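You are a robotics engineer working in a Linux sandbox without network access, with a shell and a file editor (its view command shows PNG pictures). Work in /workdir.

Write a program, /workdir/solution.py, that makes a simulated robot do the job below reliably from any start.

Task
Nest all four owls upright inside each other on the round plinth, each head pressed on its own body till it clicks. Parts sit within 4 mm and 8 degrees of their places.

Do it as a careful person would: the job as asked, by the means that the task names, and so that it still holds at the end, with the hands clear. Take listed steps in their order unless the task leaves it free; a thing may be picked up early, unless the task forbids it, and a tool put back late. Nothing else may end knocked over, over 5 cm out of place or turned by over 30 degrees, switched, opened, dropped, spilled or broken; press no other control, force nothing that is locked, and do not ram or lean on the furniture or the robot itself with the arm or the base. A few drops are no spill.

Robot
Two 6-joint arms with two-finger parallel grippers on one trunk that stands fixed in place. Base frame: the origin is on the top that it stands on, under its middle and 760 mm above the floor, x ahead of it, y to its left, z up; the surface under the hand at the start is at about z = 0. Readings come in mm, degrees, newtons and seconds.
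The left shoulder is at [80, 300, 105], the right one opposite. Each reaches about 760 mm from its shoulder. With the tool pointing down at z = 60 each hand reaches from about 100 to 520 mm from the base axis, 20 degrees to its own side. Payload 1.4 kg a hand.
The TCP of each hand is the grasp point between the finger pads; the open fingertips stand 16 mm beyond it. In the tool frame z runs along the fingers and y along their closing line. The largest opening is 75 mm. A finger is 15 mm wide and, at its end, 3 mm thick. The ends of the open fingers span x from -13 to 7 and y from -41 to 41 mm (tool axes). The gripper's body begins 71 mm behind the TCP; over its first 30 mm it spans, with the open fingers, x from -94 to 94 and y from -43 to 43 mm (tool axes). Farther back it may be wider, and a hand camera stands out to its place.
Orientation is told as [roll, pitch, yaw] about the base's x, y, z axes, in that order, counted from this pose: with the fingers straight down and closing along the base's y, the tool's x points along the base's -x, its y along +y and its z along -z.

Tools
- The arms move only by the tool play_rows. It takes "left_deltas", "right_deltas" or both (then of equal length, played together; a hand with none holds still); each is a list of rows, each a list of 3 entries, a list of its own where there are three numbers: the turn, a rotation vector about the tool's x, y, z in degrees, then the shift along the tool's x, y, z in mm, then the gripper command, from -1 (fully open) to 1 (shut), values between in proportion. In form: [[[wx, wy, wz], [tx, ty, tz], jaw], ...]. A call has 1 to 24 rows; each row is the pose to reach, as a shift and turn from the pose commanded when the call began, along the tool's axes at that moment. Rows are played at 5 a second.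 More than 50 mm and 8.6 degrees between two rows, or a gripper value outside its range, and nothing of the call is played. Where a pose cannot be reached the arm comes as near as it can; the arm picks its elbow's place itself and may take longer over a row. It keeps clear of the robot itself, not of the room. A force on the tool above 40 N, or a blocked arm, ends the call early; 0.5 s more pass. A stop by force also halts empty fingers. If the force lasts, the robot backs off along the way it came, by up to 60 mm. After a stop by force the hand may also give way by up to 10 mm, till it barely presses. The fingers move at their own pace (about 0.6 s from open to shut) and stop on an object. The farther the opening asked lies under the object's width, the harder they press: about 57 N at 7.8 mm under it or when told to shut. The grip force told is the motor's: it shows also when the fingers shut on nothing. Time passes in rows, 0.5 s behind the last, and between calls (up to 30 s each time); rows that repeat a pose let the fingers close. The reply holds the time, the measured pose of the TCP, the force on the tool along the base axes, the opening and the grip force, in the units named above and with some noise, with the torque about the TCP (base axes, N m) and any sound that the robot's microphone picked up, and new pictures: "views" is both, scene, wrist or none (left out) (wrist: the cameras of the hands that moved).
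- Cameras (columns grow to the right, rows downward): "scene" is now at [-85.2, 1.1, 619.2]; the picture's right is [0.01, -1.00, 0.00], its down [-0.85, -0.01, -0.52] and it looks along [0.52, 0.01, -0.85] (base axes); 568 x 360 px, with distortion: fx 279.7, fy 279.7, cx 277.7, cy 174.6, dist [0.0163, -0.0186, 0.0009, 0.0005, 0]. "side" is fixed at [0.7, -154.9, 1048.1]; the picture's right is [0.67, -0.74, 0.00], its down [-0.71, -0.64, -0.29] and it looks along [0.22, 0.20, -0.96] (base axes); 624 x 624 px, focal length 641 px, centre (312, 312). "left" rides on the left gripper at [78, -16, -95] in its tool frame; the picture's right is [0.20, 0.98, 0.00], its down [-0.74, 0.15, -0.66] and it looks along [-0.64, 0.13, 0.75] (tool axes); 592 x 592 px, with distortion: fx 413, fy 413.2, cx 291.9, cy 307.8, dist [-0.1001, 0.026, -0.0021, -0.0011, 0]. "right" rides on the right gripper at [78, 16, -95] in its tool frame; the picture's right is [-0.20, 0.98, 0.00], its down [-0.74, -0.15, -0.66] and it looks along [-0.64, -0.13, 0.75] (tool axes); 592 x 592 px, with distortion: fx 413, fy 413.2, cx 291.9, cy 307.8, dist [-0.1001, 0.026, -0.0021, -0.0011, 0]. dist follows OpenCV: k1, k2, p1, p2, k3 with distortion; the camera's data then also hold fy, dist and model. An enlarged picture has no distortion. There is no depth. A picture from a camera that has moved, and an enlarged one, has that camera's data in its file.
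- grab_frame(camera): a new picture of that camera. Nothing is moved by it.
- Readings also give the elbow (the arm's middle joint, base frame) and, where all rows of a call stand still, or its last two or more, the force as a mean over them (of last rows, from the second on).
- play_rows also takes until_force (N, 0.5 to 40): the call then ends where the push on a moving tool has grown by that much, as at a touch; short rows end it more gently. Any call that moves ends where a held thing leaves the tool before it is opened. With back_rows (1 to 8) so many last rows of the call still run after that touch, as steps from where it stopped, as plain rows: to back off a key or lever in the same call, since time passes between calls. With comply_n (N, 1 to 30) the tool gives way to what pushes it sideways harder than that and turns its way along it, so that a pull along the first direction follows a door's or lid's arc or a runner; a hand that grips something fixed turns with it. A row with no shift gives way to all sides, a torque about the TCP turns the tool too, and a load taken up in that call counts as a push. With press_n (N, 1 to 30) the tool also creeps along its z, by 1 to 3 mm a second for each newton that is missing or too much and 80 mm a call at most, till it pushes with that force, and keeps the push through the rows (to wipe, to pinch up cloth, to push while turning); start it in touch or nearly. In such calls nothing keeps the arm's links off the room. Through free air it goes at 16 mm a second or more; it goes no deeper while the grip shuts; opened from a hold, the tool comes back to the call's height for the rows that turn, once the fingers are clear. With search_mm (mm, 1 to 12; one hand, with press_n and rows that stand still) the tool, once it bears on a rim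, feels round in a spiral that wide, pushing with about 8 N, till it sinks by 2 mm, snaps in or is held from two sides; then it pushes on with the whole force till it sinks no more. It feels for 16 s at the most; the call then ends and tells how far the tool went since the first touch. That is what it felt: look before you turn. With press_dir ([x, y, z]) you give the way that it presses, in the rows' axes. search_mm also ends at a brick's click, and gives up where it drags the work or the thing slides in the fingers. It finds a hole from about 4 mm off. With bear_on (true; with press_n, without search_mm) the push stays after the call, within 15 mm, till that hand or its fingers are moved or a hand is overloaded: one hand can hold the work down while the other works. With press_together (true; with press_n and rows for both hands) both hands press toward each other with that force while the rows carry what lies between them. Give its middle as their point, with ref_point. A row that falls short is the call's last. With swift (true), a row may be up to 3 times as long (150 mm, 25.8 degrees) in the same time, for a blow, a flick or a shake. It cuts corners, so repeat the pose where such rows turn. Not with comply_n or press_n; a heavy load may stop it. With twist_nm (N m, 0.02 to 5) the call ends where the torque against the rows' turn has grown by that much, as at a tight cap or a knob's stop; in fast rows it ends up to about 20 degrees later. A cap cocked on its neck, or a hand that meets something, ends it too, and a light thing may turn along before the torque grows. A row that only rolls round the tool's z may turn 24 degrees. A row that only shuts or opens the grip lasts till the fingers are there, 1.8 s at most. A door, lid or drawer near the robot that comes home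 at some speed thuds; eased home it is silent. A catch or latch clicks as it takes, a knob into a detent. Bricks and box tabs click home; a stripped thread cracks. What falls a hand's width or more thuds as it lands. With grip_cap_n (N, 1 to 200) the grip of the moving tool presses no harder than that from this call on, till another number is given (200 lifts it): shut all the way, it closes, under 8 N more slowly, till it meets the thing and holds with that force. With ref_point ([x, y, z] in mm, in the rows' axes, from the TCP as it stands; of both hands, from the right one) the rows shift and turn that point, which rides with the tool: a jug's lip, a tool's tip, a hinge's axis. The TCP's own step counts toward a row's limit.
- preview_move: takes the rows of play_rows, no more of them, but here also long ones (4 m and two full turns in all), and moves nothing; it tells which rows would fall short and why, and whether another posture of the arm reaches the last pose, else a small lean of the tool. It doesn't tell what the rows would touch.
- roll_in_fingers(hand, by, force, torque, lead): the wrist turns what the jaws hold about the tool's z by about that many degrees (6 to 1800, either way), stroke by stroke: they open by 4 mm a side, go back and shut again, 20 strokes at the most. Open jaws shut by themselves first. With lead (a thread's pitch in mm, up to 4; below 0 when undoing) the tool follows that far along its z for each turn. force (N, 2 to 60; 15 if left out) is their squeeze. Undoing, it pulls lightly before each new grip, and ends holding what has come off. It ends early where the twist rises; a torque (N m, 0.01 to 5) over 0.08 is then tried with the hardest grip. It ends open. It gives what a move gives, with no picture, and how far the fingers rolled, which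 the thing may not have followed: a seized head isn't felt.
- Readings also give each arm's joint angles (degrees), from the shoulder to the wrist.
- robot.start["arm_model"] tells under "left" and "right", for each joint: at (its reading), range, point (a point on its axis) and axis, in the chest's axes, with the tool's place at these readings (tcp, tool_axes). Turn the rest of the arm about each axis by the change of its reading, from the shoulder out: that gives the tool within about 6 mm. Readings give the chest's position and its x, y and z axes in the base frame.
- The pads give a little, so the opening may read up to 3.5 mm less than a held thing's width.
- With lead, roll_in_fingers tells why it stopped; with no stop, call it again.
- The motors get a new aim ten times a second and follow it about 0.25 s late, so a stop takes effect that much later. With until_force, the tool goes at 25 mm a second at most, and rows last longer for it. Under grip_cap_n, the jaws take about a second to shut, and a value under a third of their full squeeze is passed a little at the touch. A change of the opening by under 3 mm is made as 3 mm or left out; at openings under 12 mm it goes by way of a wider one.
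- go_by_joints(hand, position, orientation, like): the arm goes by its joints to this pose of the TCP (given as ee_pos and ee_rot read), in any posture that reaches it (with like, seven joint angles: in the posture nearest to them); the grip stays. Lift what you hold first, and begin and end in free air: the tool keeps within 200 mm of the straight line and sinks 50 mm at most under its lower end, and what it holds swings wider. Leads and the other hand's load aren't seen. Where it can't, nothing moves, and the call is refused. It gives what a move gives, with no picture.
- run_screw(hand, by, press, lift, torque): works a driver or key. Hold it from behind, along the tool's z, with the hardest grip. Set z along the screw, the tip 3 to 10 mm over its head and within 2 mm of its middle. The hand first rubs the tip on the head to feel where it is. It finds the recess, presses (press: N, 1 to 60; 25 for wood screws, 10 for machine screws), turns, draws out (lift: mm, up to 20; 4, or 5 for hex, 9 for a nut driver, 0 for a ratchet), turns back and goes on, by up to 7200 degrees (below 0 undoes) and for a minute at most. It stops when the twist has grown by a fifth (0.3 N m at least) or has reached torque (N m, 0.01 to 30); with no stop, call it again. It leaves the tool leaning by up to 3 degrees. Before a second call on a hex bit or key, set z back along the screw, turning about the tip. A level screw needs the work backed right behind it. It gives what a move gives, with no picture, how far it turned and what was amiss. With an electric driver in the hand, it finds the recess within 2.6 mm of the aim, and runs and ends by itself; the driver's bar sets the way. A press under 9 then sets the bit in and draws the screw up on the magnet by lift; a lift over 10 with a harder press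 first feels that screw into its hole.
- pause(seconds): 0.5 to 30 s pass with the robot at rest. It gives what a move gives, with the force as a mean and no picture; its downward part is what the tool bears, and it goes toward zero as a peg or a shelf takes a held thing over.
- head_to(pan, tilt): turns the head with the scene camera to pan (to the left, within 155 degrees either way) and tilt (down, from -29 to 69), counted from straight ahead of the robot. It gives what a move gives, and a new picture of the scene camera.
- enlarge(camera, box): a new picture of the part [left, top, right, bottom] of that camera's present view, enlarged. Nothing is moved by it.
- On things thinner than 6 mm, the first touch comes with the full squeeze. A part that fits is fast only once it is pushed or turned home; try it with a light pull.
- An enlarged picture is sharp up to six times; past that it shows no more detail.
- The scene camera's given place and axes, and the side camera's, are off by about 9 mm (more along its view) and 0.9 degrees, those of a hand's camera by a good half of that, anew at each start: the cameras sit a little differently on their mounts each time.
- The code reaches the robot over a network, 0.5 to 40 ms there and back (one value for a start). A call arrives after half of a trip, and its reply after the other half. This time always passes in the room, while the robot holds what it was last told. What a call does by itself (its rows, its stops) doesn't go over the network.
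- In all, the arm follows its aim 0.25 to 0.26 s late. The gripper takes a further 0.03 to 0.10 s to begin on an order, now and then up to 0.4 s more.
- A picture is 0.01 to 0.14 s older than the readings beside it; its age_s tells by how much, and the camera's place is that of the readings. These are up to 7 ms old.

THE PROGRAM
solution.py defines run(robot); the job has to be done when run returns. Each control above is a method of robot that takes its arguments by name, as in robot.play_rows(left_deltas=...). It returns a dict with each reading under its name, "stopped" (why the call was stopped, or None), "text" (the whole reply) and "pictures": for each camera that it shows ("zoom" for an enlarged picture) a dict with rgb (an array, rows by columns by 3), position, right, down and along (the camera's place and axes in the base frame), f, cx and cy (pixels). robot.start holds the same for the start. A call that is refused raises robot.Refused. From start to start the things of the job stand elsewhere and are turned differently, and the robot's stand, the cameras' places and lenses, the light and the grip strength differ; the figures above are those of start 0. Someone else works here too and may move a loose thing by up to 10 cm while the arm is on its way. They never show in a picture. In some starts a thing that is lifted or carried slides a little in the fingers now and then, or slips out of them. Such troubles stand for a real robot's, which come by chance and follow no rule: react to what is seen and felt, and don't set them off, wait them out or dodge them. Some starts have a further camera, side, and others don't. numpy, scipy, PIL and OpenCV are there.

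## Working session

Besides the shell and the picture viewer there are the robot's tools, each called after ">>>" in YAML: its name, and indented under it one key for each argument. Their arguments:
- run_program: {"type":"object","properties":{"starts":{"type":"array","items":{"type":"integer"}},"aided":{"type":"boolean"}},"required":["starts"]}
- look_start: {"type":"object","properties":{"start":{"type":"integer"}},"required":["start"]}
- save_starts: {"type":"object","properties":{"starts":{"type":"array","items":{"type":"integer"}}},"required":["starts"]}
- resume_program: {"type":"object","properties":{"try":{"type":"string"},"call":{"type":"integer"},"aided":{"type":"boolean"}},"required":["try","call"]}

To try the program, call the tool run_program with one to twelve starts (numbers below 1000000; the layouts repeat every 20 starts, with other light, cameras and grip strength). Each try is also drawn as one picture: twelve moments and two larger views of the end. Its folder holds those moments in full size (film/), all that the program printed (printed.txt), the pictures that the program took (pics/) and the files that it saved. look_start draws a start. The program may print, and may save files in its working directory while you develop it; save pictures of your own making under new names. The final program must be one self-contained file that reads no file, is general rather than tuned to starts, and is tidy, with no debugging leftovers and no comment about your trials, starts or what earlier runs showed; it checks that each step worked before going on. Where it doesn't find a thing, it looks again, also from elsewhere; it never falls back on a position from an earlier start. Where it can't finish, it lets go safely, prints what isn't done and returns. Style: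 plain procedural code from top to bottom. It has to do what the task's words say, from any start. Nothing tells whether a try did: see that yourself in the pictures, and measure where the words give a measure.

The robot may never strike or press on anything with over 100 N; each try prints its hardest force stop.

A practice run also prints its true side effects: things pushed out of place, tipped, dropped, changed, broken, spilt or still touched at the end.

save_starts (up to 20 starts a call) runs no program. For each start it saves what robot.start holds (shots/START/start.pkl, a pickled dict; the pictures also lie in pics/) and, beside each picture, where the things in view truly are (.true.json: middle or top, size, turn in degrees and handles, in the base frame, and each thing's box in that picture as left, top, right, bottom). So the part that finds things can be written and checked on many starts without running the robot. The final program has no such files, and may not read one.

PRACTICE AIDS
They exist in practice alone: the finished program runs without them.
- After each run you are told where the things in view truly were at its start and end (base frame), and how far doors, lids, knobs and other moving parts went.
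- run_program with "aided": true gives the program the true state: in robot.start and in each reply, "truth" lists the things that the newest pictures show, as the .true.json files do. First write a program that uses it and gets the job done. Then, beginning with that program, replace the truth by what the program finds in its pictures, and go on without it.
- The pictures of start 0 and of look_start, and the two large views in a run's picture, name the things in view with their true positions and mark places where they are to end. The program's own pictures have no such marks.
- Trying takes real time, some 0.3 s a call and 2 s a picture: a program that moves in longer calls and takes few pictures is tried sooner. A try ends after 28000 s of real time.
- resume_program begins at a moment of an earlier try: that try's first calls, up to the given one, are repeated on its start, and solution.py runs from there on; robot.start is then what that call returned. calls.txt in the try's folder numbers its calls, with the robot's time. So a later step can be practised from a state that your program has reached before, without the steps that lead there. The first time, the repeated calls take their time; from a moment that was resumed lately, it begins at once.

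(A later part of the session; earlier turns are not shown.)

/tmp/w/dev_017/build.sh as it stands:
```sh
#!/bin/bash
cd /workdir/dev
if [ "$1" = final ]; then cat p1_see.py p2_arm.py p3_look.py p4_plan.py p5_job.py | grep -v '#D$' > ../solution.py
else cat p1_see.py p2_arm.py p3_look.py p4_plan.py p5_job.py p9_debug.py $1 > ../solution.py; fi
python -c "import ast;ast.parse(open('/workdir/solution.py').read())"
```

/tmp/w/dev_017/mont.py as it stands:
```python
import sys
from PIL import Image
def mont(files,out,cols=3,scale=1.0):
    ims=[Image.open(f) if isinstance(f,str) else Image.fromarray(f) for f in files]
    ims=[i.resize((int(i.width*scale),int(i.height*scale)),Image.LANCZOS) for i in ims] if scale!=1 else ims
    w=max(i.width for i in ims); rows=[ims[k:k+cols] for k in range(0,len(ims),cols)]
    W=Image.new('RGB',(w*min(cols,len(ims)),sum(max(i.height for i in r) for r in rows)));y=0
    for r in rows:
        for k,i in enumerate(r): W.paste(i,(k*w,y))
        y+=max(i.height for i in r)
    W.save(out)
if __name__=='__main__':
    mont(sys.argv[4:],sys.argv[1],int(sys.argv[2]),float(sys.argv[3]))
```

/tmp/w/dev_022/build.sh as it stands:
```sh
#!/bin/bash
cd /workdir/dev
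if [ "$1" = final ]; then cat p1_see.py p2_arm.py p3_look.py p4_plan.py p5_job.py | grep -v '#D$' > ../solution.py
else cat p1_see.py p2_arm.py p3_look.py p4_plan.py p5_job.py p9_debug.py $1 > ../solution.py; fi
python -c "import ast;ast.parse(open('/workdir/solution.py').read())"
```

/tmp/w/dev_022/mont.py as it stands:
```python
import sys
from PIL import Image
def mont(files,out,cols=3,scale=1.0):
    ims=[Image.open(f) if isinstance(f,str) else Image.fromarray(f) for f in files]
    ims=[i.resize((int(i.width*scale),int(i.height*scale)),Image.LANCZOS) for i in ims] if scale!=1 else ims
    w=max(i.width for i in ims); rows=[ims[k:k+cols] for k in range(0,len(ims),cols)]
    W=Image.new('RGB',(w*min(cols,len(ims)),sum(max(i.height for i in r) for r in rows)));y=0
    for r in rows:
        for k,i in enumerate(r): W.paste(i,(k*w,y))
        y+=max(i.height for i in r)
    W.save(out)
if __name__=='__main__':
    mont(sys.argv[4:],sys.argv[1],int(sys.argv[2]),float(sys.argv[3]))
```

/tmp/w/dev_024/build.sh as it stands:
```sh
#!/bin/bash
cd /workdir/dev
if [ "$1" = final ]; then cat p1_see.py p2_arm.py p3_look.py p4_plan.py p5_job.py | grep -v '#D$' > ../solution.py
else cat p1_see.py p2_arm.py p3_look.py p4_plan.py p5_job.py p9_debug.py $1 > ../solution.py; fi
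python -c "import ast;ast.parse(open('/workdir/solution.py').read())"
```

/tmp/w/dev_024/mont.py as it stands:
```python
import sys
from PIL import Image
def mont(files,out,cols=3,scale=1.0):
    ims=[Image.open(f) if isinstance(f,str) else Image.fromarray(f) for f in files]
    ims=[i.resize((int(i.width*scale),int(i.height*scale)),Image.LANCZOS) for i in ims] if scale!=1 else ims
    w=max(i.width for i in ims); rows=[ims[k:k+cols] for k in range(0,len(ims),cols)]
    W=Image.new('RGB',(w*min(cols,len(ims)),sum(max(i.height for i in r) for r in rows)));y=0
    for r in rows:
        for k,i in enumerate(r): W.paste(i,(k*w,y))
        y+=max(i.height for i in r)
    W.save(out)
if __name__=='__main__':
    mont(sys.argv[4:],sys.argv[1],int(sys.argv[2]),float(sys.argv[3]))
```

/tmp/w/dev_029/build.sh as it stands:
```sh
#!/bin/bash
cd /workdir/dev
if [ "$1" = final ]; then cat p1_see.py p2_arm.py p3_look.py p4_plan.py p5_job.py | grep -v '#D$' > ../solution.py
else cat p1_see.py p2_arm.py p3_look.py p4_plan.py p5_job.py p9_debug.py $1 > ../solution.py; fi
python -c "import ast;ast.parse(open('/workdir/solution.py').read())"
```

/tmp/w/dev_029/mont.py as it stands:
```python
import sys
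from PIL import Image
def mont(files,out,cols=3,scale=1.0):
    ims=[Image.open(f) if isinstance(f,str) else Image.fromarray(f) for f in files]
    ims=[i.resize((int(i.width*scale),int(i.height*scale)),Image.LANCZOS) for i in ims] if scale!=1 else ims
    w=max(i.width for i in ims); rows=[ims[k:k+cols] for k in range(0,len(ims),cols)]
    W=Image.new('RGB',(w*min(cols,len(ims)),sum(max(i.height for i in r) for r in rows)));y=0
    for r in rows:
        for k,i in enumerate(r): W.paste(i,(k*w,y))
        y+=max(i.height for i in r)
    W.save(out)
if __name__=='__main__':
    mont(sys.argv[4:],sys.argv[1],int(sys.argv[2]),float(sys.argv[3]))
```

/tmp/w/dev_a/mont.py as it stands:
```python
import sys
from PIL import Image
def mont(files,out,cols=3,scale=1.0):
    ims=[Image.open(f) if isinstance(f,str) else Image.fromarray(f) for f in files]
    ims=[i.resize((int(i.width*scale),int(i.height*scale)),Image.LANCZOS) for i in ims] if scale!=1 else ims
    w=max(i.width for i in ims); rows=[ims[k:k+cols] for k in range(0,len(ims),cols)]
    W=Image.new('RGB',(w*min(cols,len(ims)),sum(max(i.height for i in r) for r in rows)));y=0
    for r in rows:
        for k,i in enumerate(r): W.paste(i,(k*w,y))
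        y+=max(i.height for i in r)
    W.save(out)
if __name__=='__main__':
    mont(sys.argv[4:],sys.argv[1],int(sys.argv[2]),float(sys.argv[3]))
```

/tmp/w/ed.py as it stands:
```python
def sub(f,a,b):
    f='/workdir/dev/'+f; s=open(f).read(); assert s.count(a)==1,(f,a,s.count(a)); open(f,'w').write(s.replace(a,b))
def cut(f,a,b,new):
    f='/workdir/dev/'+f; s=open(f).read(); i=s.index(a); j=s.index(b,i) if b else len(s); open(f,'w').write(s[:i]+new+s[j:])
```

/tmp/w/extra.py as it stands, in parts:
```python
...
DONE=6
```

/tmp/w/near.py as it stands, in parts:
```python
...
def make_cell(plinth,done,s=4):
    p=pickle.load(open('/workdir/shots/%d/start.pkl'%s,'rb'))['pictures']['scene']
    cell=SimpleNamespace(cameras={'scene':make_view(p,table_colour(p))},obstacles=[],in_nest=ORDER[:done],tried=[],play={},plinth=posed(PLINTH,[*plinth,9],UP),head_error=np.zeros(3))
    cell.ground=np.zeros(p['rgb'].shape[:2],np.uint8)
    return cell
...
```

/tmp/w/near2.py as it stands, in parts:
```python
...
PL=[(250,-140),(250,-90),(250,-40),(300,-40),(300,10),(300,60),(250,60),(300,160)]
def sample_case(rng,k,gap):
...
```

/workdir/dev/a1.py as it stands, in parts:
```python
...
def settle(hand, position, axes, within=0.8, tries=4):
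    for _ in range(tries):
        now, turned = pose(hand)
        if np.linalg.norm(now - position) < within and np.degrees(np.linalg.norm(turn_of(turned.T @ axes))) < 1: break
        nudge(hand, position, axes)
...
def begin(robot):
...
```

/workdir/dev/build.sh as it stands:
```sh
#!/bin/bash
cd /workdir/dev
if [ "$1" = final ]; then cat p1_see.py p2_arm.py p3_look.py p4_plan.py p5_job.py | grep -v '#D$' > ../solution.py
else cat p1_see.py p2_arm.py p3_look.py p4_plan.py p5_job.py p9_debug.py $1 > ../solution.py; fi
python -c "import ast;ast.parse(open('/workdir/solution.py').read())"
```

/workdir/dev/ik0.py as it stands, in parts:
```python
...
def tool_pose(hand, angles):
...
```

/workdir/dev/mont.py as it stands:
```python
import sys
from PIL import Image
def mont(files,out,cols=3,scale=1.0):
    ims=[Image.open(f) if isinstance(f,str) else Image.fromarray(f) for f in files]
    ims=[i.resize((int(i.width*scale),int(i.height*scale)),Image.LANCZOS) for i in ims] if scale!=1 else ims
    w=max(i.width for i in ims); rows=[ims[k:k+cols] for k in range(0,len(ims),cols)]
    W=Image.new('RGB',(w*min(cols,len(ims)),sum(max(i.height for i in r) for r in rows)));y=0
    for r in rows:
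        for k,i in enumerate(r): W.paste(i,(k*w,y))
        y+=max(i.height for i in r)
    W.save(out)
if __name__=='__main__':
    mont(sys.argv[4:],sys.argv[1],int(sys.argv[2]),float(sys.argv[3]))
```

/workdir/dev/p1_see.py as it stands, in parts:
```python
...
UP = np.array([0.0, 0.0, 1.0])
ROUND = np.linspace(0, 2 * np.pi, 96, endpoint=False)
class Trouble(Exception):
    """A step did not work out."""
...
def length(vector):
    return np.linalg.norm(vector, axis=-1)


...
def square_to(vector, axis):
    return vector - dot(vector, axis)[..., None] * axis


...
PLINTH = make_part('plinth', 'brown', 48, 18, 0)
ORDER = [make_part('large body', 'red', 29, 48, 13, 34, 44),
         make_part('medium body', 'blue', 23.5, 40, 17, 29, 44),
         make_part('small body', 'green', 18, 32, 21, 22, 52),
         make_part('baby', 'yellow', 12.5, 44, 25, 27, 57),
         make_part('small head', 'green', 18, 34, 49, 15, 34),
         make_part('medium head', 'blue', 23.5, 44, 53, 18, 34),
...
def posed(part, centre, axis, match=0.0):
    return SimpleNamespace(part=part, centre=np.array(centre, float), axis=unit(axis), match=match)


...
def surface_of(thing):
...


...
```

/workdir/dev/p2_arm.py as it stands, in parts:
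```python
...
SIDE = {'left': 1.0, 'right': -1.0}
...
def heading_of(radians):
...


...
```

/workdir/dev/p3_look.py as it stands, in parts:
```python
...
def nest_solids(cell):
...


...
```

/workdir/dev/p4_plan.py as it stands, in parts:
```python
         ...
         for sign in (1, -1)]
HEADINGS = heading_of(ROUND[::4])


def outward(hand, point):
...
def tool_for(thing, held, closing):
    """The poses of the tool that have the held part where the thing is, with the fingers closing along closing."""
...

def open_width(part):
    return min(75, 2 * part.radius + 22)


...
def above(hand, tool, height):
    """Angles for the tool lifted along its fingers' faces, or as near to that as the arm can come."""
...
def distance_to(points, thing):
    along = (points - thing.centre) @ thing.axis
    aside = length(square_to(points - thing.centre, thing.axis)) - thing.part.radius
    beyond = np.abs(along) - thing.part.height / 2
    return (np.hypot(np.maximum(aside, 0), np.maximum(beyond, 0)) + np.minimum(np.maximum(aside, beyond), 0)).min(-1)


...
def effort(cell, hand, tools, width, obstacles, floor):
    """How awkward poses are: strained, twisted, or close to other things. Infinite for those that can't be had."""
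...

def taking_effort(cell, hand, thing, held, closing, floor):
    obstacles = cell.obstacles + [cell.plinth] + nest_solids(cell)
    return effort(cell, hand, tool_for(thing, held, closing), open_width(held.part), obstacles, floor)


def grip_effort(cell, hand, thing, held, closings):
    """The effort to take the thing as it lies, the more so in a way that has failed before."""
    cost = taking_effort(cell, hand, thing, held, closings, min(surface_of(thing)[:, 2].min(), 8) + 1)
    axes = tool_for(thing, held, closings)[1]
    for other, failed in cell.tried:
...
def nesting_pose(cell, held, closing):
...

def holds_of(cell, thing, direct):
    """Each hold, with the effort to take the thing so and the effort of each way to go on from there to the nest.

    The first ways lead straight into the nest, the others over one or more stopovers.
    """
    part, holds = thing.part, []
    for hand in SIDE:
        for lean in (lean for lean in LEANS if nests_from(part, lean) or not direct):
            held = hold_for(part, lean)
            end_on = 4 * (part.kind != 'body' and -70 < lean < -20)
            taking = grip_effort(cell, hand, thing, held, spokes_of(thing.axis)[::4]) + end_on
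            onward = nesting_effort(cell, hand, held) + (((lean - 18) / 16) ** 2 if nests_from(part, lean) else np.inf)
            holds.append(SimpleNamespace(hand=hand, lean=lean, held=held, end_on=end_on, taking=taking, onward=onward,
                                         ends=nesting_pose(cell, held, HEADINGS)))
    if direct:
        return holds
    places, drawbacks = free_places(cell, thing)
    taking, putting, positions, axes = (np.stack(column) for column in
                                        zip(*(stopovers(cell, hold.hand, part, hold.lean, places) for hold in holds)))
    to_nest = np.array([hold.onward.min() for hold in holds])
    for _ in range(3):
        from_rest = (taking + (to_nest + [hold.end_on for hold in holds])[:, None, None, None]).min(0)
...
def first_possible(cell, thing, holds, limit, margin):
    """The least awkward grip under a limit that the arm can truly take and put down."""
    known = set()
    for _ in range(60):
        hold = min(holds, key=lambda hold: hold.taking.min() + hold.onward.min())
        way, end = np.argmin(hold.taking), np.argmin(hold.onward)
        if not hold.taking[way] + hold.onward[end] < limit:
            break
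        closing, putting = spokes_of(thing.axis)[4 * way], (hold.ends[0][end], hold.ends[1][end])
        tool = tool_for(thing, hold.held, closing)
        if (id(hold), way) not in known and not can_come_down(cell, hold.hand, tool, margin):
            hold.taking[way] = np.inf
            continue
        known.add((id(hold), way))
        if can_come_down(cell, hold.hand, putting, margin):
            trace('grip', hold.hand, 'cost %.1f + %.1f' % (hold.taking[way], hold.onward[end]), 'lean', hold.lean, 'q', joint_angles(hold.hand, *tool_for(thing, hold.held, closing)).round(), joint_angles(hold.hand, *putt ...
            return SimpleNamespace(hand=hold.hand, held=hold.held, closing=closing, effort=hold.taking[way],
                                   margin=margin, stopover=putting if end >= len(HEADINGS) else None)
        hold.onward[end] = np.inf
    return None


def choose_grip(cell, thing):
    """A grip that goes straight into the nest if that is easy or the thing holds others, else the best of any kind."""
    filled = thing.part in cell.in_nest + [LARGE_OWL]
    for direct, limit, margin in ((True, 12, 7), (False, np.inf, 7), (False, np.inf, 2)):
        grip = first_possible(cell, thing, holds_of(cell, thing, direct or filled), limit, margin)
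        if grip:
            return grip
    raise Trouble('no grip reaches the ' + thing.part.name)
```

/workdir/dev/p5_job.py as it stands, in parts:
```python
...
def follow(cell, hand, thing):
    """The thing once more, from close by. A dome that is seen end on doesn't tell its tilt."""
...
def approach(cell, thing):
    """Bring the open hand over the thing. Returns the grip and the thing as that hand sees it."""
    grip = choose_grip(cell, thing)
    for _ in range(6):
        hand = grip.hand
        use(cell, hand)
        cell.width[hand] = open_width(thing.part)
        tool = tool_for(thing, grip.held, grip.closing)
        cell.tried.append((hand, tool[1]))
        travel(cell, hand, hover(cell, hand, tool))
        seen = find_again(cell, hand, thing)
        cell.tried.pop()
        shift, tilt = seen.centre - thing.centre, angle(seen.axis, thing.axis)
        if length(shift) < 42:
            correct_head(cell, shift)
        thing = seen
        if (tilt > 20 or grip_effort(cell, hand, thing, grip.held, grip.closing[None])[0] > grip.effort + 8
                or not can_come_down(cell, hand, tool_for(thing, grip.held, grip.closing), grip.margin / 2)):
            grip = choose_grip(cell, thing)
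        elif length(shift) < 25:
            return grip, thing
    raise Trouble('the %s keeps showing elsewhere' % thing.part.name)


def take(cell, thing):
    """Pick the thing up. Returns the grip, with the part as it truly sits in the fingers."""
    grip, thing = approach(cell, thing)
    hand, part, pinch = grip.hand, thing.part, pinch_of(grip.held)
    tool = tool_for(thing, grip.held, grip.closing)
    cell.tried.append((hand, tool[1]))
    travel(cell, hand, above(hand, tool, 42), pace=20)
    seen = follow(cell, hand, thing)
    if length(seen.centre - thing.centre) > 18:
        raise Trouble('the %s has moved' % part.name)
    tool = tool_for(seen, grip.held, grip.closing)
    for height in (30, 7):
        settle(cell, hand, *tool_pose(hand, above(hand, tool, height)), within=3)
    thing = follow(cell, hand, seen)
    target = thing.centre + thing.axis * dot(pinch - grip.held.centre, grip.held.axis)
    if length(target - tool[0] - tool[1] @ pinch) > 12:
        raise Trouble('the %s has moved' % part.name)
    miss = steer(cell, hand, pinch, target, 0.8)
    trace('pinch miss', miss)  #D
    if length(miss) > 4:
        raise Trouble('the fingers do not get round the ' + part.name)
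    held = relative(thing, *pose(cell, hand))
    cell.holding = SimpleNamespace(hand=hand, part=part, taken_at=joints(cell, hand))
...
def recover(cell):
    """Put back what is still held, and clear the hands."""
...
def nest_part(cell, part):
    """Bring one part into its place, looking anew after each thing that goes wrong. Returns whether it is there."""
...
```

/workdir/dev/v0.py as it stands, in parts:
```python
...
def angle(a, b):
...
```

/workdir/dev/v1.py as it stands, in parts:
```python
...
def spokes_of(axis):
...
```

```bash
cd /workdir; diff -rq dev /tmp/w/dev_041 | head; python - <<'EOF'
exec(open('/tmp/w/ed.py').read())
f='p4_plan.py'
sub(f,'''HEADINGS = heading_of(ROUND[::4])
''','''HEADINGS = heading_of(ROUND[::4])
WIDE, TIGHT = 22, 10                        # by how much the fingers open beyond a part's width
''')
sub(f,'''def open_width(part):
    return min(75, 2 * part.radius + 22)''','''def open_width(part, gap):
    return min(75, 2 * part.radius + gap)''')
sub(f,'''    along = (points - thing.centre) @ thing.axis
    aside = length(square_to(points - thing.centre, thing.axis)) - thing.part.radius
    beyond = np.abs(along) - thing.part.height / 2
''','''    """From the nearest of the points to the cylinder round a part, or to the plinth's slope."""
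    part, along = thing.part, (points - thing.centre) @ thing.axis
    radius = np.interp(along + part.height / 2, *part.profile.T[::-1]) if part is PLINTH else part.radius
    aside = length(square_to(points - thing.centre, thing.axis)) - radius
    beyond = np.abs(along) - part.height / 2
''')
sub(f,'''def taking_effort(cell, hand, thing, held, closing, floor):
    obstacles = cell.obstacles + [cell.plinth] + nest_solids(cell)
    return effort(cell, hand, tool_for(thing, held, closing), open_width(held.part), obstacles, floor)


def grip_effort(cell, hand, thing, held, closings):
    """The effort to take the thing as it lies, the more so in a way that has failed before."""
    cost = taking_effort(cell, hand, thing, held, closings, min(surface_of(thing)[:, 2].min(), 8) + 1)
''','''def taking_effort(cell, hand, thing, held, closing, floor, gap=WIDE):
    obstacles = cell.obstacles + [cell.plinth] + nest_solids(cell)
    return effort(cell, hand, tool_for(thing, held, closing), open_width(held.part, gap), obstacles, floor)


def grip_effort(cell, hand, thing, held, closings, gap):
    """The effort to take the thing as it lies, the more so in a way that has failed before."""
    cost = taking_effort(cell, hand, thing, held, closings, min(surface_of(thing)[:, 2].min(), 8) + 1, gap)
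''')
sub(f,'def holds_of(cell, thing, direct):','def holds_of(cell, thing, direct, gap):')
sub(f,'spokes_of(thing.axis)[::4]) + end_on','spokes_of(thing.axis)[::4], gap) + end_on')
sub(f,'''                                         ends=nesting_pose(cell, held, HEADINGS)))''','''                                         gap=gap, ends=nesting_pose(cell, held, HEADINGS)))''')
sub(f,'''                                   margin=margin, stopover=''','''                                   gap=hold.gap, margin=margin, stopover=''')
sub(f,'''    for direct, limit, margin in ((True, 12, 7), (False, np.inf, 7), (False, np.inf, 2)):
        grip = first_possible(cell, thing, holds_of(cell, thing, direct or filled), limit, margin)
''','''    for direct, limit, margin, gap in ((True, 12, 7, WIDE), (False, np.inf, 7, WIDE), (False, np.inf, 2, WIDE),
                                       (False, np.inf, 2, TIGHT)):
        grip = first_possible(cell, thing, holds_of(cell, thing, direct or filled, gap), limit, margin)
''')
f='p5_job.py'
sub(f,'open_width(thing.part)','open_width(thing.part, grip.gap)')
sub(f,'grip.closing[None])[0] > grip.effort + 8','grip.closing[None], grip.gap)[0] > grip.effort + 8')
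sub(f,'''    seen = follow(cell, hand, thing)
    if length(seen.centre - thing.centre) > 18:
        raise Trouble('the %s has moved' % part.name)
    tool = tool_for(seen, grip.held, grip.closing)
    for height in (30, 7):
        settle(cell, hand, *tool_pose(hand, above(hand, tool, height)), within=3)
    thing = follow(cell, hand, seen)
''','''    for heights in [(30, 7)] if grip.gap == WIDE else [(30, 18), (7,)]:
        before, thing = thing, follow(cell, hand, thing)
        if length(thing.centre - before.centre) > 18:
            raise Trouble('the %s has moved' % part.name)
        tool = tool_for(thing, grip.held, grip.closing)
        for height in heights:
            settle(cell, hand, *tool_pose(hand, above(hand, tool, height)), within=3)
    thing = follow(cell, hand, thing)
''')
EOF
grep -n "open_width\|grip_effort\|holds_of\|distance_to" dev/p[1-5]*.py
cat > /tmp/w/near3.py <<'EOF'
exec(open('/tmp/w/near2.py').read().split("if __name__=='__main__':\n    rng")[0])
rng=np.random.default_rng(int(sys.argv[1]))
cell=make_cell((253.3,-90.2),3); th=posed(ORDER[3],[317.1,-93,16.7],[-0.47,0.88,-0.02])
g=choose_grip(cell,th); print('1364',g.hand,g.gap,g.margin,round(g.effort,1),g.closing,g.held.axis,g.stopover is not None)
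for k in (3,5):
    for gap in (0,4,8,12):
        out=[]
        for _ in range(12 if k==3 else 6):
            cell,th=sample_case(rng,k,gap)
            try: g=choose_grip(cell,th); out.append('%s%.0f'%('T' if g.gap==TIGHT else 'w',g.effort))
            except Trouble: out.append('--(%d)'%angle(th.axis,(th.centre-cell.plinth.centre)*[1,1,0]))
        print(ORDER[k].name,gap,' '.join(out),flush=True)
EOF
export OMP_NUM_THREADS=1 OPENBLAS_NUM_THREADS=1; (python /tmp/w/near3.py 1 > /tmp/w/n1.txt 2>&1 &) ; time python /tmp/w/near3.py 2; sleep 15; cat /tmp/w/n1.txt
```

```text
dev/p4_plan.py:59:def open_width(part, gap):
dev/p4_plan.py:114:def distance_to(points, thing):
dev/p4_plan.py:152:        room[near] = np.min([room[near], distance_to(fingers[near], thing), distance_to(palm[near], thing) - 4], axis=0)
dev/p4_plan.py:165:    return effort(cell, hand, tool_for(thing, held, closing), open_width(held.part, gap), obstacles, floor)
dev/p4_plan.py:168:def grip_effort(cell, hand, thing, held, closings, gap):
dev/p4_plan.py:241:def holds_of(cell, thing, direct, gap):
dev/p4_plan.py:251:            taking = grip_effort(cell, hand, thing, held, spokes_of(thing.axis)[::4], gap) + end_on
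dev/p4_plan.py:308:        grip = first_possible(cell, thing, holds_of(cell, thing, direct or filled, gap), limit, margin)
dev/p5_job.py:111:        cell.width[hand] = open_width(thing.part, grip.gap)
dev/p5_job.py:121:        if (tilt > 20 or grip_effort(cell, hand, thing, grip.held, grip.closing[None], grip.gap)[0] > grip.effort + 8
1364 right 22 7 15.4 [-0.88 -0.47  0.01] [-0.84 -0.    0.54] True
baby 0 T13 w-0 --(103) w-0 w1 w3 w2 --(82) T24 w5 w9 w11
baby 4 w3 w2 w12 w5 w1 w0 w8 w11 w11 w6 w4 w1
baby 8 w1 w5 w5 w3 w6 w12 w0 w0 w8 w14 w0 w1
baby 12 w5 w0 w6 w2 w5 w18 w4 w4 w0 w15 w1 w16
medium head 0 w8 w4 w4 w0 w4 w1
medium head 4 w0 w10 w-0 w14 w13 w6
medium head 8 w7 w10 w-0 w7 w-0 w4
medium head 12 w8 w7 w8 w5 w1 w6
1364 right 22 7 15.4 [-0.88 -0.47  0.01] [-0.84 -0.    0.54] True
baby 0 w1 w1 T21 --(90) w3 w0 w3 w0 w6 w9 w2 T22
baby 4 T19 w1 w1 T17 w3 w3 w1 w12 w8 w16 w12 w3
baby 8 w4 w15 w7 w18 w21 w5 w3 w3 w0 w16 w5 w7
baby 12 w4 w4 w7 w1 w0 w4 w0 w-0 w5 w4 w6 w2
medium head 0 w-0 w3 w5 T15 w4 w1
medium head 4 w4 w6 w5 w-0 w2 w0
medium head 8 w9 w0 w1 w9 w6 w0
medium head 12 w8 w1 w3 w4 w9 w3
real	1m41.808s
user	1m40.085s
sys	0m0.211s
```

```bash
cd /workdir; python - <<'EOF'
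exec(open('/tmp/w/ed.py').read())
f='p4_plan.py'
sub(f,'min(surface_of(thing)[:, 2].min(), 8) + 1, gap)','min(surface_of(thing)[:, 2].min(), 8) + (gap == WIDE), gap)')
EOF
cat > /tmp/w/near4.py <<'EOF'
exec(open('/tmp/w/near2.py').read().split("if __name__=='__main__':\n    rng")[0])
rng=np.random.default_rng(int(sys.argv[1]))
for k,d in ((3,59),(3,56),(2,62),(4,62),(1,65),(5,65),(6,67)):
    out=[]
    for _ in range(8 if k==3 else 4):
        cell=make_cell(PL[rng.integers(len(PL))],k); a=rng.uniform(0,6.283); way=heading_of(np.array(a))
        th=posed(ORDER[k],cell.plinth.centre*[1,1,0]+way*d+(ORDER[k].radius+4)*UP,heading_of(np.array(a+rng.choice([-1,1])*1.571+rng.normal()*0.1)))
        try: g=choose_grip(cell,th); out.append('%s%.0f'%('T' if g.gap==TIGHT else 'w',g.effort))
        except Trouble: out.append('--(%d)'%np.degrees(a))
    print(ORDER[k].name,d,' '.join(out),flush=True)
EOF
export OMP_NUM_THREADS=1 OPENBLAS_NUM_THREADS=1; (python /tmp/w/near4.py 1 > /tmp/w/n1.txt 2>&1 &) ; time python /tmp/w/near4.py 2; sleep 15; cat /tmp/w/n1.txt
(echo "DONE=3"; cat /tmp/w/x_res.py) > /tmp/w/extra.py; dev/build.sh /tmp/w/extra.py
```

```text
baby 59 T13 T12 T12 T15 T14 T21 T13 T24
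baby 56 T21 T20 T18 T20 T18 T20 T27 T19
small body 62 w15 w11 w14 w12
small head 62 w11 w16 w16 w16
medium body 65 w17 T6 w20 w16
medium head 65 w21 T15 w18 w17
large head 67 w9 w15 w22 w16
baby 59 T23 T15 T15 T15 T17 T17 T17 T10
baby 56 T20 --(57) T19 T17 T18 --(306) T22 --(271)
small body 62 w14 w14 w11 w13
small head 62 w17 w17 w14 w15
medium body 65 w16 w21 w17 w13
medium head 65 w19 w20 w18 w10
large head 67 w18 w14 w11 w21
real	1m34.385s
user	1m32.721s
sys	0m0.149s
```

>>> resume_program:
  try: "041_start1364"
  call: 278

```text
start 1364: the program ran to its end; ended at 625 s after 482 calls; force stops 0; side effects: none; picture: runs/042_start1364/film.png
truly, at the start (base frame, mm): large owl body middle [204.0, -392.0, 29.0], turned -12.0 degrees; medium owl body middle [209.0, -221.0, 28.0], turned 89.0 degrees; small owl body middle [304.0, -274.0, 24.0], turned 104.0 degrees; baby owl middle [203.0, -291.0, 30.0], turned -93.0 degrees; large owl head middle [142.0, 207.0, 32.0], turned 9.0 degrees; medium owl head middle [213.0, 37.0, 30.0], turned 116.0 degrees; small owl head middle [187.0, 109.0, 25.0], turned -90.0 degrees; milk jug middle [395.0, 305.0, 50.0], turned -170.0 degrees; leaflet middle [527.0, -295.0, 133.0], turned -93.0 degrees; kettle middle [457.0, 453.0, 114.0], turned 165.0 degrees; owl body board middle [262.0, -282.0, 4.0], turned -90.0 degrees; teapot lid middle [549.0, 183.0, 129.0], turned 110.0 degrees; kettle lid middle [484.0, 446.0, 215.0], turned to -0.0 degrees (shut 0.0, open 82.0); kettle base middle [487.0, 445.0, 12.0], turned 165.0 degrees; teapot middle [550.0, 180.0, 59.0], turned 110.0 degrees; water jug middle [240.0, 520.0, 105.0], turned 110.0 degrees
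truly, at the end (base frame, mm): large owl body middle [249.0, -90.0, 37.0], turned 104.0 degrees; medium owl body middle [249.0, -90.0, 37.0], turned 148.0 degrees; small owl body middle [250.0, -90.0, 37.0], turned 147.0 degrees; baby owl middle [249.0, -90.0, 47.0], turned 179.0 degrees; large owl head middle [249.0, -90.0, 84.0], turned -65.0 degrees; medium owl head middle [249.0, -90.0, 75.0], turned 115.0 degrees; small owl head middle [250.0, -90.0, 66.0], turned -87.0 degrees; kettle lid middle [484.0, 446.0, 215.0], turned to -0.0 degrees (shut 0.0, open 82.0); water jug middle [240.0, 520.0, 105.0], turned 110.0 degrees; kettle middle [457.0, 453.0, 114.0], turned 165.0 degrees; milk jug middle [395.0, 305.0, 50.0], turned -170.0 degrees; poetry book middle [300.0, -610.0, 33.0], turned 85.0 degrees; kettle switch middle [459.0, 553.0, 38.0], turned to 0.0 degrees (shut 0.0, open 14.0); owl body board middle [262.0, -282.0, 4.0], turned -90.0 degrees; travel book middle [300.0, -610.0, 12.0], turned 98.0 degrees; leaflet middle [528.0, -295.0, 133.0], turned -93.0 degrees
truly, parts that move: kettle lid turns from 0 (shut) to 82 (open) degrees: -0 at the start, -0 to -0 on the way, -0 at the end; kettle switch turns from 0 (shut) to 14 (open) degrees: 0 at the start, 0 to 0 on the way, 0 at the end
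['large body', 'medium body', 'small body', 'baby', 'small head', 'medium head', 'large head']
```

```bash
cd /workdir; head -60 runs/042_start1364/trace.txt | cut -c1-200; grep -c . runs/042_start1364/trace.txt; grep TROUBLE runs/042_start1364/trace.txt; grep -n "go_by_joints\|head_to" runs/041_start1343/calls.txt | head -40 | tr '\n' ';'; echo; grep -n "go_by_joints\|head_to" runs/041_start1385/calls.txt | head -30 | tr '\n' ';'
```

```text
3 camera left [13.8 1.0 -14.2] 0.76
3 camera right [-4.7 2.1 -2.3] 0.82
14    spot far 1.00 paper 0 baby [317.8 -93.1 15.7] [-0.47 0.88 -0.02] m 0.97
14    lead 0.97
14   thing baby [317.0 -93.0 17.0] tilt 91 m 0.97
14   thing plinth [253.0 -90.0 9.0] tilt 0 m 0.00
16 grip right cost 15.5 + 28.1 lean 123 q [29.0 16.0 110.0 54.0 58.0 -89.0] [52.0 -30.0 152.0 36.0 64.0 -48.0] stopover [140.0 -120.0 12.5] [-0.26 0.97 -0.00]
19    again baby [316.7 -97.5 6.2] [-0.51 0.86 -0.07] m 0.98
23    follow baby [319.7 -96.5 7.6] [-0.51 0.86 -0.07] m 0.98
28    follow baby [319.7 -95.6 7.9] [-0.50 0.86 -0.07] m 0.87
38 pinch miss [-1.3 -0.1 -2.7]
41    follow baby [321.1 -94.0 90.3] [-0.53 0.84 -0.07] m 0.74
41 held [-0.8 -0.2 9.7] [-0.82 0.05 0.57] open 23.80
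53 down at [-0.6 0.9 -7.2] [-1.2, -5.3, 11.0]
67    spot far 1.00 paper 0 baby [130.0 -117.3 17.9] [-0.27 0.96 -0.02] m 0.95
67    lead 0.95
67   thing baby [130.0 -118.0 17.0] tilt 91 m 0.95
67   thing plinth [252.0 -94.0 9.0] tilt 0 m 0.00
68 preview right hand would fall short: row 6 (row 6: the arm would meet the robot's body; short by 10.0 mm and 0.0 degre
69 preview right hand would fall short: row 6 (row 6: the arm would meet the robot's body; short by 10.0 mm and 0.0 degre
71 preview right hand would fall short: row 1 (row 1: joint 4 at its end (1 is at the shoulder); short by 280.0 mm and 60
72 preview right hand would fall short: row 7 (row 7: the arm would meet the robot's body; short by 9.0 mm and 0.0 degree
73 grip right cost -0.0 + 12.9 lean 64 q [83.0 22.0 113.0 70.0 100.0 -21.0] [49.0 27.0 106.0 -1.0 70.0 -17.0] stopover [359.3 117.5 22.6] [0.06 0.21 0.98]
76    again baby [149.0 -125.7 19.7] [-0.35 0.94 0.00] m 0.89
80    follow baby [146.5 -123.5 19.9] [-0.35 0.94 0.05] m 0.96
83    follow baby [146.3 -122.0 19.5] [-0.35 0.93 0.07] m 0.92
84 pinch miss [-0.08 -0.08 0.39]
87    follow baby [146.0 -120.7 103.1] [-0.34 0.93 0.15] m 0.76
87 held [1.4 -0.6 9.0] [-0.90 -0.01 -0.44] open 23.40
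99 down at [1.8 3.0 -7.1] [-0.2, 0.0, 1.5]
113    spot far 1.01 paper 0 baby [373.8 105.0 19.6] [-0.00 0.02 1.00] m 0.82
113    lead 0.82
113   thing baby [369.0 104.0 26.0] tilt 1 m 0.82
113   thing plinth [271.0 -102.0 9.0] tilt 0 m 0.00
115 grip left cost -0.3 + 0.0 lean 18 q [32.0 15.0 106.0 40.0 90.0 2.0] [62.0 34.0 70.0 58.0 91.0 2.0]  [271.0 -102.2 64.2] [0.00 -0.00 1.00]
118    again baby [354.5 105.8 22.3] [-0.04 -0.02 1.00] m 0.92
122    follow baby [350.1 105.9 24.9] [-0.07 0.01 1.00] m 0.94
126    follow baby [349.8 106.4 24.5] [-0.04 0.01 1.00] m 0.99
135 pinch miss [-0.6 -0.2 1.8]
138    follow baby [349.3 106.7 107.1] [-0.02 0.01 1.00] m 0.83
138 held [2.7 0.6 14.7] [-0.32 0.04 -0.95] open 23.40
144    nest foot 79.2 off [-1.7 24.6] tilt 3.2 m 0.85 0.95 base [246.1 -105.1 44.5] [-0.04 0.04]
146    nest foot 79.3 off [2.2 -2.6] tilt 4.9 m 0.78 0.94 base [246.1 -105.9 45.9] [-0.04 0.04]
152 steer to 64 by [-2.2 2.6 -15.3]
153    nest foot 64.2 off [-0.04 -0.27] tilt 2.6 m 0.86 0.95 base [245.4 -105.2 45.0] [-0.04 0.04]
163 steer to 52.64 by [0.0 0.3 -11.6]
164    nest foot 52.3 off [-0.62 -0.10] tilt 1.3 m 0.85 0.96 base [244.9 -104.9 44.8] [-0.04 0.04]
165 steer to 44.64 by [0.6 0.1 -7.7]
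166    nest foot 45.8 off [0.36 -0.03] tilt 0.7 m 0.82 0.92 base [244.7 -104.7 44.3] [-0.04 0.04]
175    seat foot 13.4 off [-0.74 -0.68] tilt 0.1 m 0.98 0.91 base [256.1 -106.4 6.0] [0.01 0.06]
175    inspect seated 1 foot 25.0 off [0.39 -0.46] tilt 0.0 m 0.83 0.98 base [255.5 -105.2 34.4] [0.01 0.07]
175    play medium body [-0.23 -0.00 0.00] 1.00
175    play small body [0.47 -0.79 0.05] 0.70
183    spot far 1.00 paper 0 small head [193.0 95.4 23.8] [0.01 0.02 1.00] m 0.88
183    lead 0.88
183   thing small head [194.0 96.0 21.0] tilt 1 m 0.88
183   thing plinth [255.0 -107.0 9.0] tilt 0 m 0.00
185 grip left cost -0.3 + 0.0 lean 18 q [56.0 -11.0 136.0 36.0 88.0 -4.0] [64.0 33.0 71.0 58.0 91.0 4.0]  [255.3 -107.0 71.2] [0.00 -0.00 1.00]
188    again small head [187.4 96.7 30.0] [-0.05 0.05 1.00] m 0.97
192    follow small head [185.5 96.4 29.9] [-0.04 0.04 1.00] m 1.00
172
5:5 5.3 s go_by_joints;10:10 9.7 s go_by_joints;11:11 10.9 s head_to;59:59 48.7 s go_by_joints;60:60 49.7 s head_to;93:93 76.2 s go_by_joints;94:94 77.2 s head_to;130:130 103.0 s go_by_joints;131:131 104.0 s head_to;179:179 127.2 s go_by_joints;180:180 128.2 s head_to;246:246 152.2 s go_by_joints;247:247 153.2 s head_to;322:322 179.5 s go_by_joints;323:323 180.5 s head_to;336:336 200.2 s go_by_joints;337:337 201.5 s head_to;440:440 278.8 s go_by_joints;447:447 289.6 s go_by_joints;448:448 290.9 s head_to;493:493 326.6 s go_by_joints;494:494 327.6 s head_to;513:513 343.4 s go_by_joints;514:514 344.4 s head_to;571:571 382.5 s go_by_joints;572:572 383.5 s head_to;628:628 425.7 s go_by_joints;629:629 426.7 s head_to;687:687 478.4 s go_by_joints;688:688 479.4 s head_to;736:736 517.2 s go_by_joints;759:759 540.3 s go_by_joints;760:760 541.3 s head_to;806:806 575.7 s go_by_joints;828:828 596.9 s go_by_joints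;829:829 597.9 s head_to;881:881 638.1 s go_by_joints;905:905 660.8 s go_by_joints;
5:5 5.0 s go_by_joints;10:10 9.1 s go_by_joints;11:11 10.2 s head_to;42:42 34.2 s go_by_joints;43:43 35.2 s head_to;84:84 71.5 s go_by_joints;85:85 72.5 s head_to;111:111 96.5 s go_by_joints;112:112 97.5 s head_to;162:162 140.5 s go_by_joints;163:163 141.5 s head_to;217:217 190.0 s go_by_joints;218:218 191.0 s head_to;262:262 236.9 s go_by_joints;263:263 237.9 s head_to;312:312 277.8 s go_by_joints;319:319 289.1 s go_by_joints;320:320 290.1 s head_to;382:382 338.0 s go_by_joints;383:383 339.0 s head_to;434:434 377.6 s go_by_joints;435:435 378.7 s head_to;487:487 415.5 s go_by_joints;488:488 416.5 s head_to;533:533 451.4 s go_by_joints;555:555 473.5 s go_by_joints;556:556 474.5 s head_to;625:625 524.4 s go_by_joints;717:717 602.6 s go_by_joints;718:718 603.6 s head_to;
```

View /workdir/runs/041_start1343/film.png

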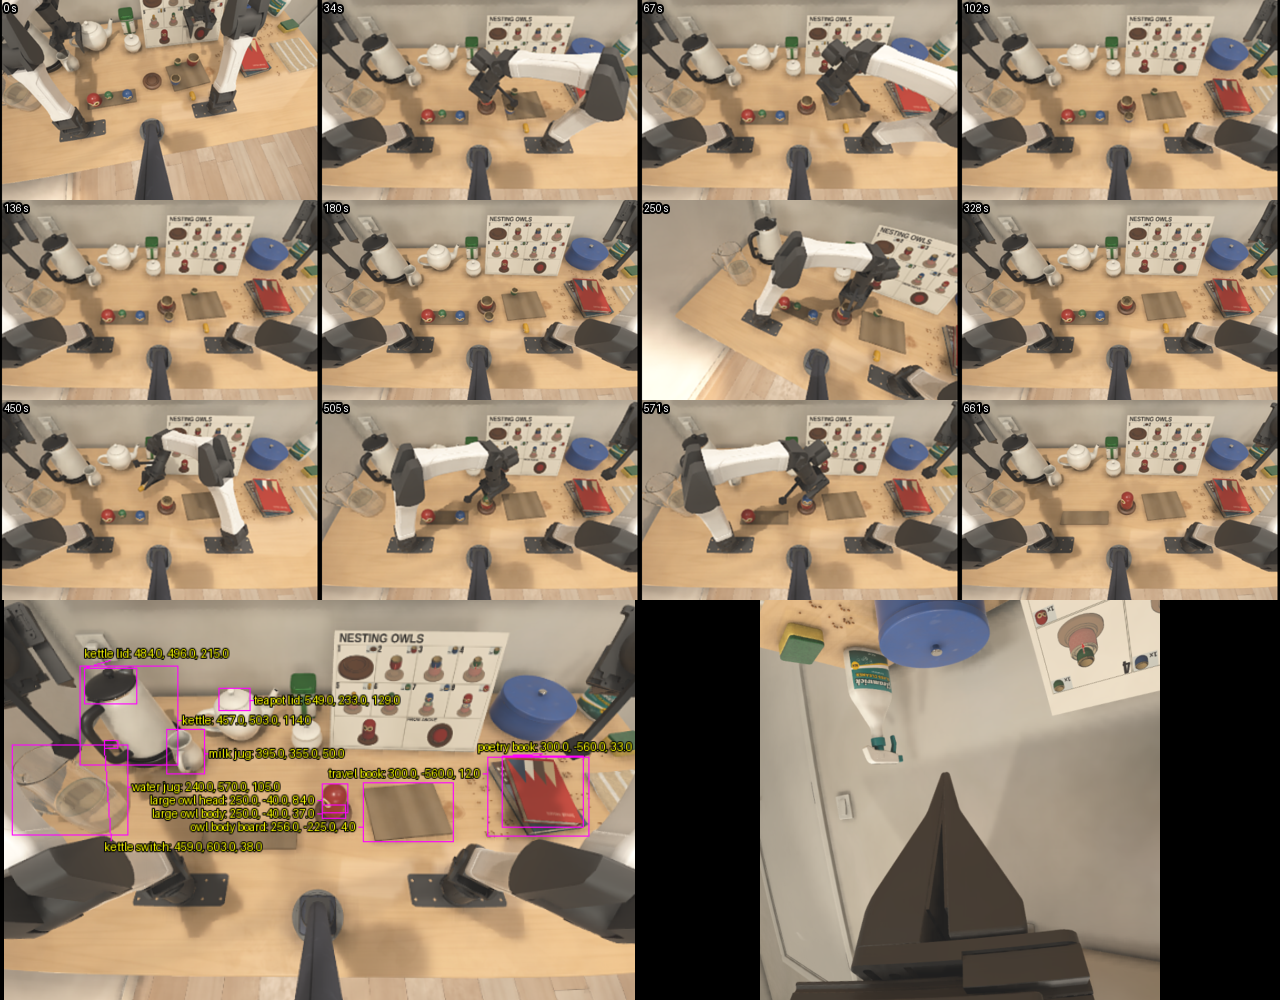

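```bash
cd /workdir; cat > /tmp/w/x_one.py <<'EOF'


def real_run(robot):
    pictures = {h: robot.grab_frame(camera=h)['pictures'][h] for h in SIDE}
    robot.start = dict(robot.pause(seconds=0.5), pictures=pictures)
    cell = begin(robot); cell.in_nest = ORDER[:DONE]
    print(nest_part(cell, ORDER[DONE]))
    recover(cell)
EOF
(echo "DONE=1"; cat /tmp/w/x_one.py) > /tmp/w/extra.py; dev/build.sh /tmp/w/extra.py; sed -n 85,180p runs/041_start1343/calls.txt | awk '{printf "%s:%s ", $1, $4}'
```

```text
85:preview_move 86:play_rows 87:enlarge 88:play_rows 89:play_rows 90:play_rows 91:preview_move 92:play_rows 93:go_by_joints 94:head_to 95:enlarge 96:enlarge 97:enlarge 98:enlarge 99:enlarge 100:enlarge 101:preview_move 102:play_rows 103:play_rows 104:enlarge 105:preview_move 106:preview_move 107:preview_move 108:preview_move 109:preview_move 110:preview_move 111:preview_move 112:preview_move 113:preview_move 114:preview_move 115:preview_move 116:preview_move 117:preview_move 118:preview_move 119:preview_move 120:preview_move 121:preview_move 122:preview_move 123:preview_move 124:preview_move 125:play_rows 126:enlarge 127:grab_frame 128:preview_move 129:play_rows 130:go_by_joints 131:head_to 132:enlarge 133:enlarge 134:enlarge 135:enlarge 136:enlarge 137:enlarge 138:preview_move 139:play_rows 140:play_rows 141:enlarge 142:preview_move 143:preview_move 144:preview_move 145:preview_move 146:preview_move 147:preview_move 148:preview_move 149:preview_move 150:preview_move 151:preview_move 152:preview_move 153:preview_move 154:preview_move 155:preview_move 156:preview_move 157:preview_move 158:preview_move 159:preview_move 160:preview_move 161:preview_move 162:preview_move 163:preview_move 164:preview_move 165:preview_move 166:preview_move 167:preview_move 168:preview_move 169:preview_move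 170:preview_move 171:preview_move 172:preview_move 173:preview_move 174:play_rows 175:enlarge 176:grab_frame 177:preview_move 178:play_rows 179:go_by_joints 180:head_to 
```

>>> resume_program:
  try: "041_start1343"
  call: 93

```text
start 1343: the program ran to its end; ended at 315 s after 1037 calls; force stops 0; side effects: none; picture: runs/043_start1343/film.png
truly, at the start (base frame, mm): large owl body middle [318.0, -263.0, 32.0], turned -21.0 degrees; medium owl body middle [221.0, -150.0, 28.0], turned -111.0 degrees; small owl body middle [325.0, -187.0, 24.0], turned 84.0 degrees; baby owl middle [130.0, -215.0, 12.0], turned -70.0 degrees; large owl head middle [187.0, 240.0, 35.0], turned -90.0 degrees; medium owl head middle [187.0, 87.0, 30.0], turned -90.0 degrees; small owl head middle [201.0, 176.0, 25.0], turned -99.0 degrees; milk jug middle [395.0, 355.0, 50.0], turned -170.0 degrees; leaflet middle [554.0, -252.0, 133.0], turned -93.0 degrees; teapot lid middle [549.0, 233.0, 129.0], turned 110.0 degrees; teapot middle [550.0, 230.0, 59.0], turned 110.0 degrees; owl body board middle [256.0, -225.0, 4.0], turned -84.0 degrees; kettle middle [457.0, 503.0, 114.0], turned 165.0 degrees; kettle lid middle [484.0, 496.0, 215.0], turned to -0.0 degrees (shut 0.0, open 82.0); kettle base middle [487.0, 495.0, 12.0], turned 165.0 degrees; owl head board middle [187.0, 165.0, 4.0], turned -90.0 degrees
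truly, at the end (base frame, mm): large owl body middle [251.0, -40.0, 37.0], turned 40.0 degrees; medium owl body middle [181.0, -48.0, 20.0], turned -17.0 degrees; small owl body middle [325.0, -187.0, 24.0], turned 84.0 degrees; baby owl middle [130.0, -215.0, 12.0], turned -70.0 degrees; large owl head middle [187.0, 240.0, 35.0], turned -90.0 degrees; medium owl head middle [187.0, 87.0, 30.0], turned -90.0 degrees; small owl head middle [201.0, 176.0, 25.0], turned -99.0 degrees; kettle lid middle [484.0, 496.0, 215.0], turned to -0.0 degrees (shut 0.0, open 82.0); water jug middle [240.0, 570.0, 105.0], turned 110.0 degrees; kettle middle [457.0, 503.0, 114.0], turned 165.0 degrees; milk jug middle [395.0, 355.0, 50.0], turned -170.0 degrees; poetry book middle [300.0, -560.0, 33.0], turned 85.0 degrees; travel book middle [300.0, -560.0, 12.0], turned 98.0 degrees; owl body board middle [256.0, -225.0, 4.0], turned -84.0 degrees; teapot lid middle [549.0, 233.0, 129.0], turned 110.0 degrees; kettle switch middle [459.0, 603.0, 38.0], turned to 0.0 degrees (shut 0.0, open 14.0)
truly, parts that move: kettle lid turns from 0 (shut) to 82 (open) degrees: -0 at the start, -0 to -0 on the way, -0 at the end; kettle switch turns from 0 (shut) to 14 (open) degrees: 0 at the start, 0 to 0 on the way, 0 at the end
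medium body: it is not in its place
medium body: the medium body is not where it was
medium body: it is not in its place
medium body: the medium body is not where it was
medium body: it is not in its place
medium body: the medium body is not where it was
medium body: it is not in its place
medium body: the medium body is not where it was
medium body: it is not in its place
medium body: the medium body is not where it was
medium body: it is not in its place
medium body: no grip reaches the medium body
medium body: it is not in its place
medium body: no grip reaches the medium body
medium body: it is not in its place
medium body: no grip reaches the medium body
False
```

```bash
cd /workdir; grep -v preview runs/043_start1343/trace.txt | head -50 | cut -c1-190; ls runs/043_start1343/v*.jpg | head -12; python dev/mont.py /tmp/w/m.png 3 0.85 $(ls runs/043_start1343/v*.jpg | head -6)
```

```text
3 camera left [-0.4 -3.6 6.3] 0.95
3 camera right [-0.7 4.4 2.1] 0.94
14    spot far 1.01 paper 0 medium body [187.8 75.5 16.7] [0.02 -0.01 -1.00] m 0.69
14    lead -0.21
19    seat foot 13.5 off [0.51 0.02] tilt 0.1 m 0.98 0.84 base [248.5 -35.0 9.1] [0.00 -0.03]
19    inspect seated 0 foot 17.0 off [-0.91 -0.01] tilt 0.0 m 0.10 0.98 base [249.2 -35.7 37.5] [0.01 -0.02]
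19    loose seated 0 foot 49.3 off [-9.8 -11.5] tilt 6.3 m 0.44 0.98 base [249.2 -35.7 37.5] [0.01 -0.02]
27    spot far 1.00 paper 0 medium body [193.8 91.9 18.7] [0.02 -0.01 -1.00] m 0.65
27    lead -0.26
37    spot far 1.03 paper 0 medium body [179.5 -42.7 9.2] [0.02 0.01 1.00] m 0.78
37    lead 0.31
37   thing medium body [173.0 -42.0 24.0] tilt 1 m 0.78
37   thing plinth [249.0 -35.0 9.0] tilt 0 m 0.00
39 grip right cost 0.2 + 0.3 lean 26 q [69.0 -8.0 131.0 34.0 100.0 22.0] [54.0 -2.0 118.0 38.0 87.0 -6.0]  [249.0 -35.0 60.7] [-0.00 0.00 1.00]
42    again medium body [165.0 -52.8 41.6] [-0.47 -0.37 0.80] m 0.44
43    again wide medium body [165.0 -52.8 41.6] [-0.47 -0.37 0.80] m 0.44
43 TROUBLE the medium body is not where it was
51    spot far 1.02 paper 0 medium body [198.7 -46.2 19.1] [-0.76 0.15 0.64] m 0.54
51    lead 0.15
52    spot far 1.01 paper 0 medium body [189.9 90.9 14.5] [0.01 0.00 -1.00] m 0.70
52    lead -0.17
58    seat foot 13.5 off [0.44 0.01] tilt 0.4 m 0.97 0.92 base [247.4 -34.6 8.8] [0.00 -0.03]
58    inspect seated 0 foot 17.0 off [0.55 -0.06] tilt 0.0 m 0.08 0.97 base [248.0 -35.3 37.3] [0.01 -0.02]
58    loose seated 0 foot 50.4 off [-13.0 -11.0] tilt 2.1 m 0.53 0.97 base [248.0 -35.3 37.3] [0.01 -0.02]
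76 grip right cost 0.9 + 0.2 lean 12 q [56.0 4.0 108.0 54.0 89.0 -4.0] [55.0 10.0 102.0 55.0 89.0 -5.0]  [247.8 -34.6 59.9] [0.00 0.00 1.00]
79    again medium body [239.2 -44.6 67.6] [-0.19 -0.19 0.96] m 0.41
80    again wide medium body [187.7 89.7 29.1] [0.09 0.99 -0.12] m 0.57
80 TROUBLE the medium body is not where it was
88    spot far 0.99 paper 0 medium body [180.8 89.6 31.7] [0.13 -0.00 -0.99] m 0.56
88    lead -0.31
94    seat foot 13.5 off [0.47 -0.01] tilt 0.4 m 0.98 0.92 base [247.6 -34.6 9.0] [0.00 -0.03]
94    inspect seated 0 foot 17.0 off [-0.35 0.09] tilt 0.0 m 0.07 0.98 base [248.2 -35.3 37.5] [0.01 -0.02]
94    loose seated 0 foot 50.5 off [-12.7 -11.0] tilt 2.0 m 0.53 0.98 base [248.2 -35.3 37.5] [0.01 -0.02]
126 grip right cost 2.1 + 0.2 lean 12 q [55.0 4.0 107.0 55.0 95.0 24.0] [55.0 10.0 102.0 55.0 89.0 -5.0]  [248.1 -34.6 60.2] [0.00 0.00 1.00]
129    again medium body [241.0 -40.5 63.4] [-0.25 -0.14 0.96] m 0.38
130    again wide medium body [241.0 -40.5 63.4] [-0.25 -0.14 0.96] m 0.38
134    follow medium body [239.2 -41.1 66.7] [-0.39 -0.20 0.90] m 0.34
134 TROUBLE the medium body is not where it was
142    spot far 1.00 paper 0 medium body [193.0 97.7 19.0] [0.03 -0.01 -1.00] m 0.63
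142    lead -0.25
148    seat foot 13.5 off [0.51 0.05] tilt 0.4 m 0.97 0.92 base [247.2 -34.0 8.7] [0.00 -0.03]
148    inspect seated 0 foot 17.0 off [0.51 0.35] tilt 0.0 m 0.12 0.97 base [247.8 -34.7 37.2] [0.01 -0.03]
148    loose seated 0 foot 50.3 off [-7.5 -8.3] tilt 7.2 m 0.53 0.97 base [247.8 -34.7 37.2] [0.01 -0.03]
193 grip right cost 3.0 + 0.0 lean 18 q [56.0 -5.0 118.0 43.0 87.0 -19.0] [55.0 5.0 109.0 48.0 88.0 -5.0]  [247.7 -34.0 60.3] [-0.00 -0.00 1.00]
196    again medium body [224.2 -76.6 52.3] [-0.23 -0.58 0.78] m 0.29
197    again wide medium body [189.4 109.7 21.6] [-0.03 0.02 -1.00] m 0.47
197 TROUBLE the medium body is not where it was
205    spot far 1.01 paper 0 medium body [187.4 91.8 17.3] [0.02 -0.01 -1.00] m 0.66
205    lead -0.25
211    seat foot 13.5 off [0.44 0.00] tilt 0.4 m 0.97 0.93 base [247.4 -35.1 9.0] [0.00 -0.03]
runs/043_start1343/v014.jpg
runs/043_start1343/v015.jpg
runs/043_start1343/v016.jpg
runs/043_start1343/v019.jpg
runs/043_start1343/v027.jpg
runs/043_start1343/v028.jpg
runs/043_start1343/v029.jpg
runs/043_start1343/v030.jpg
runs/043_start1343/v031.jpg
runs/043_start1343/v032.jpg
runs/043_start1343/v037.jpg
runs/043_start1343/v042.jpg
```

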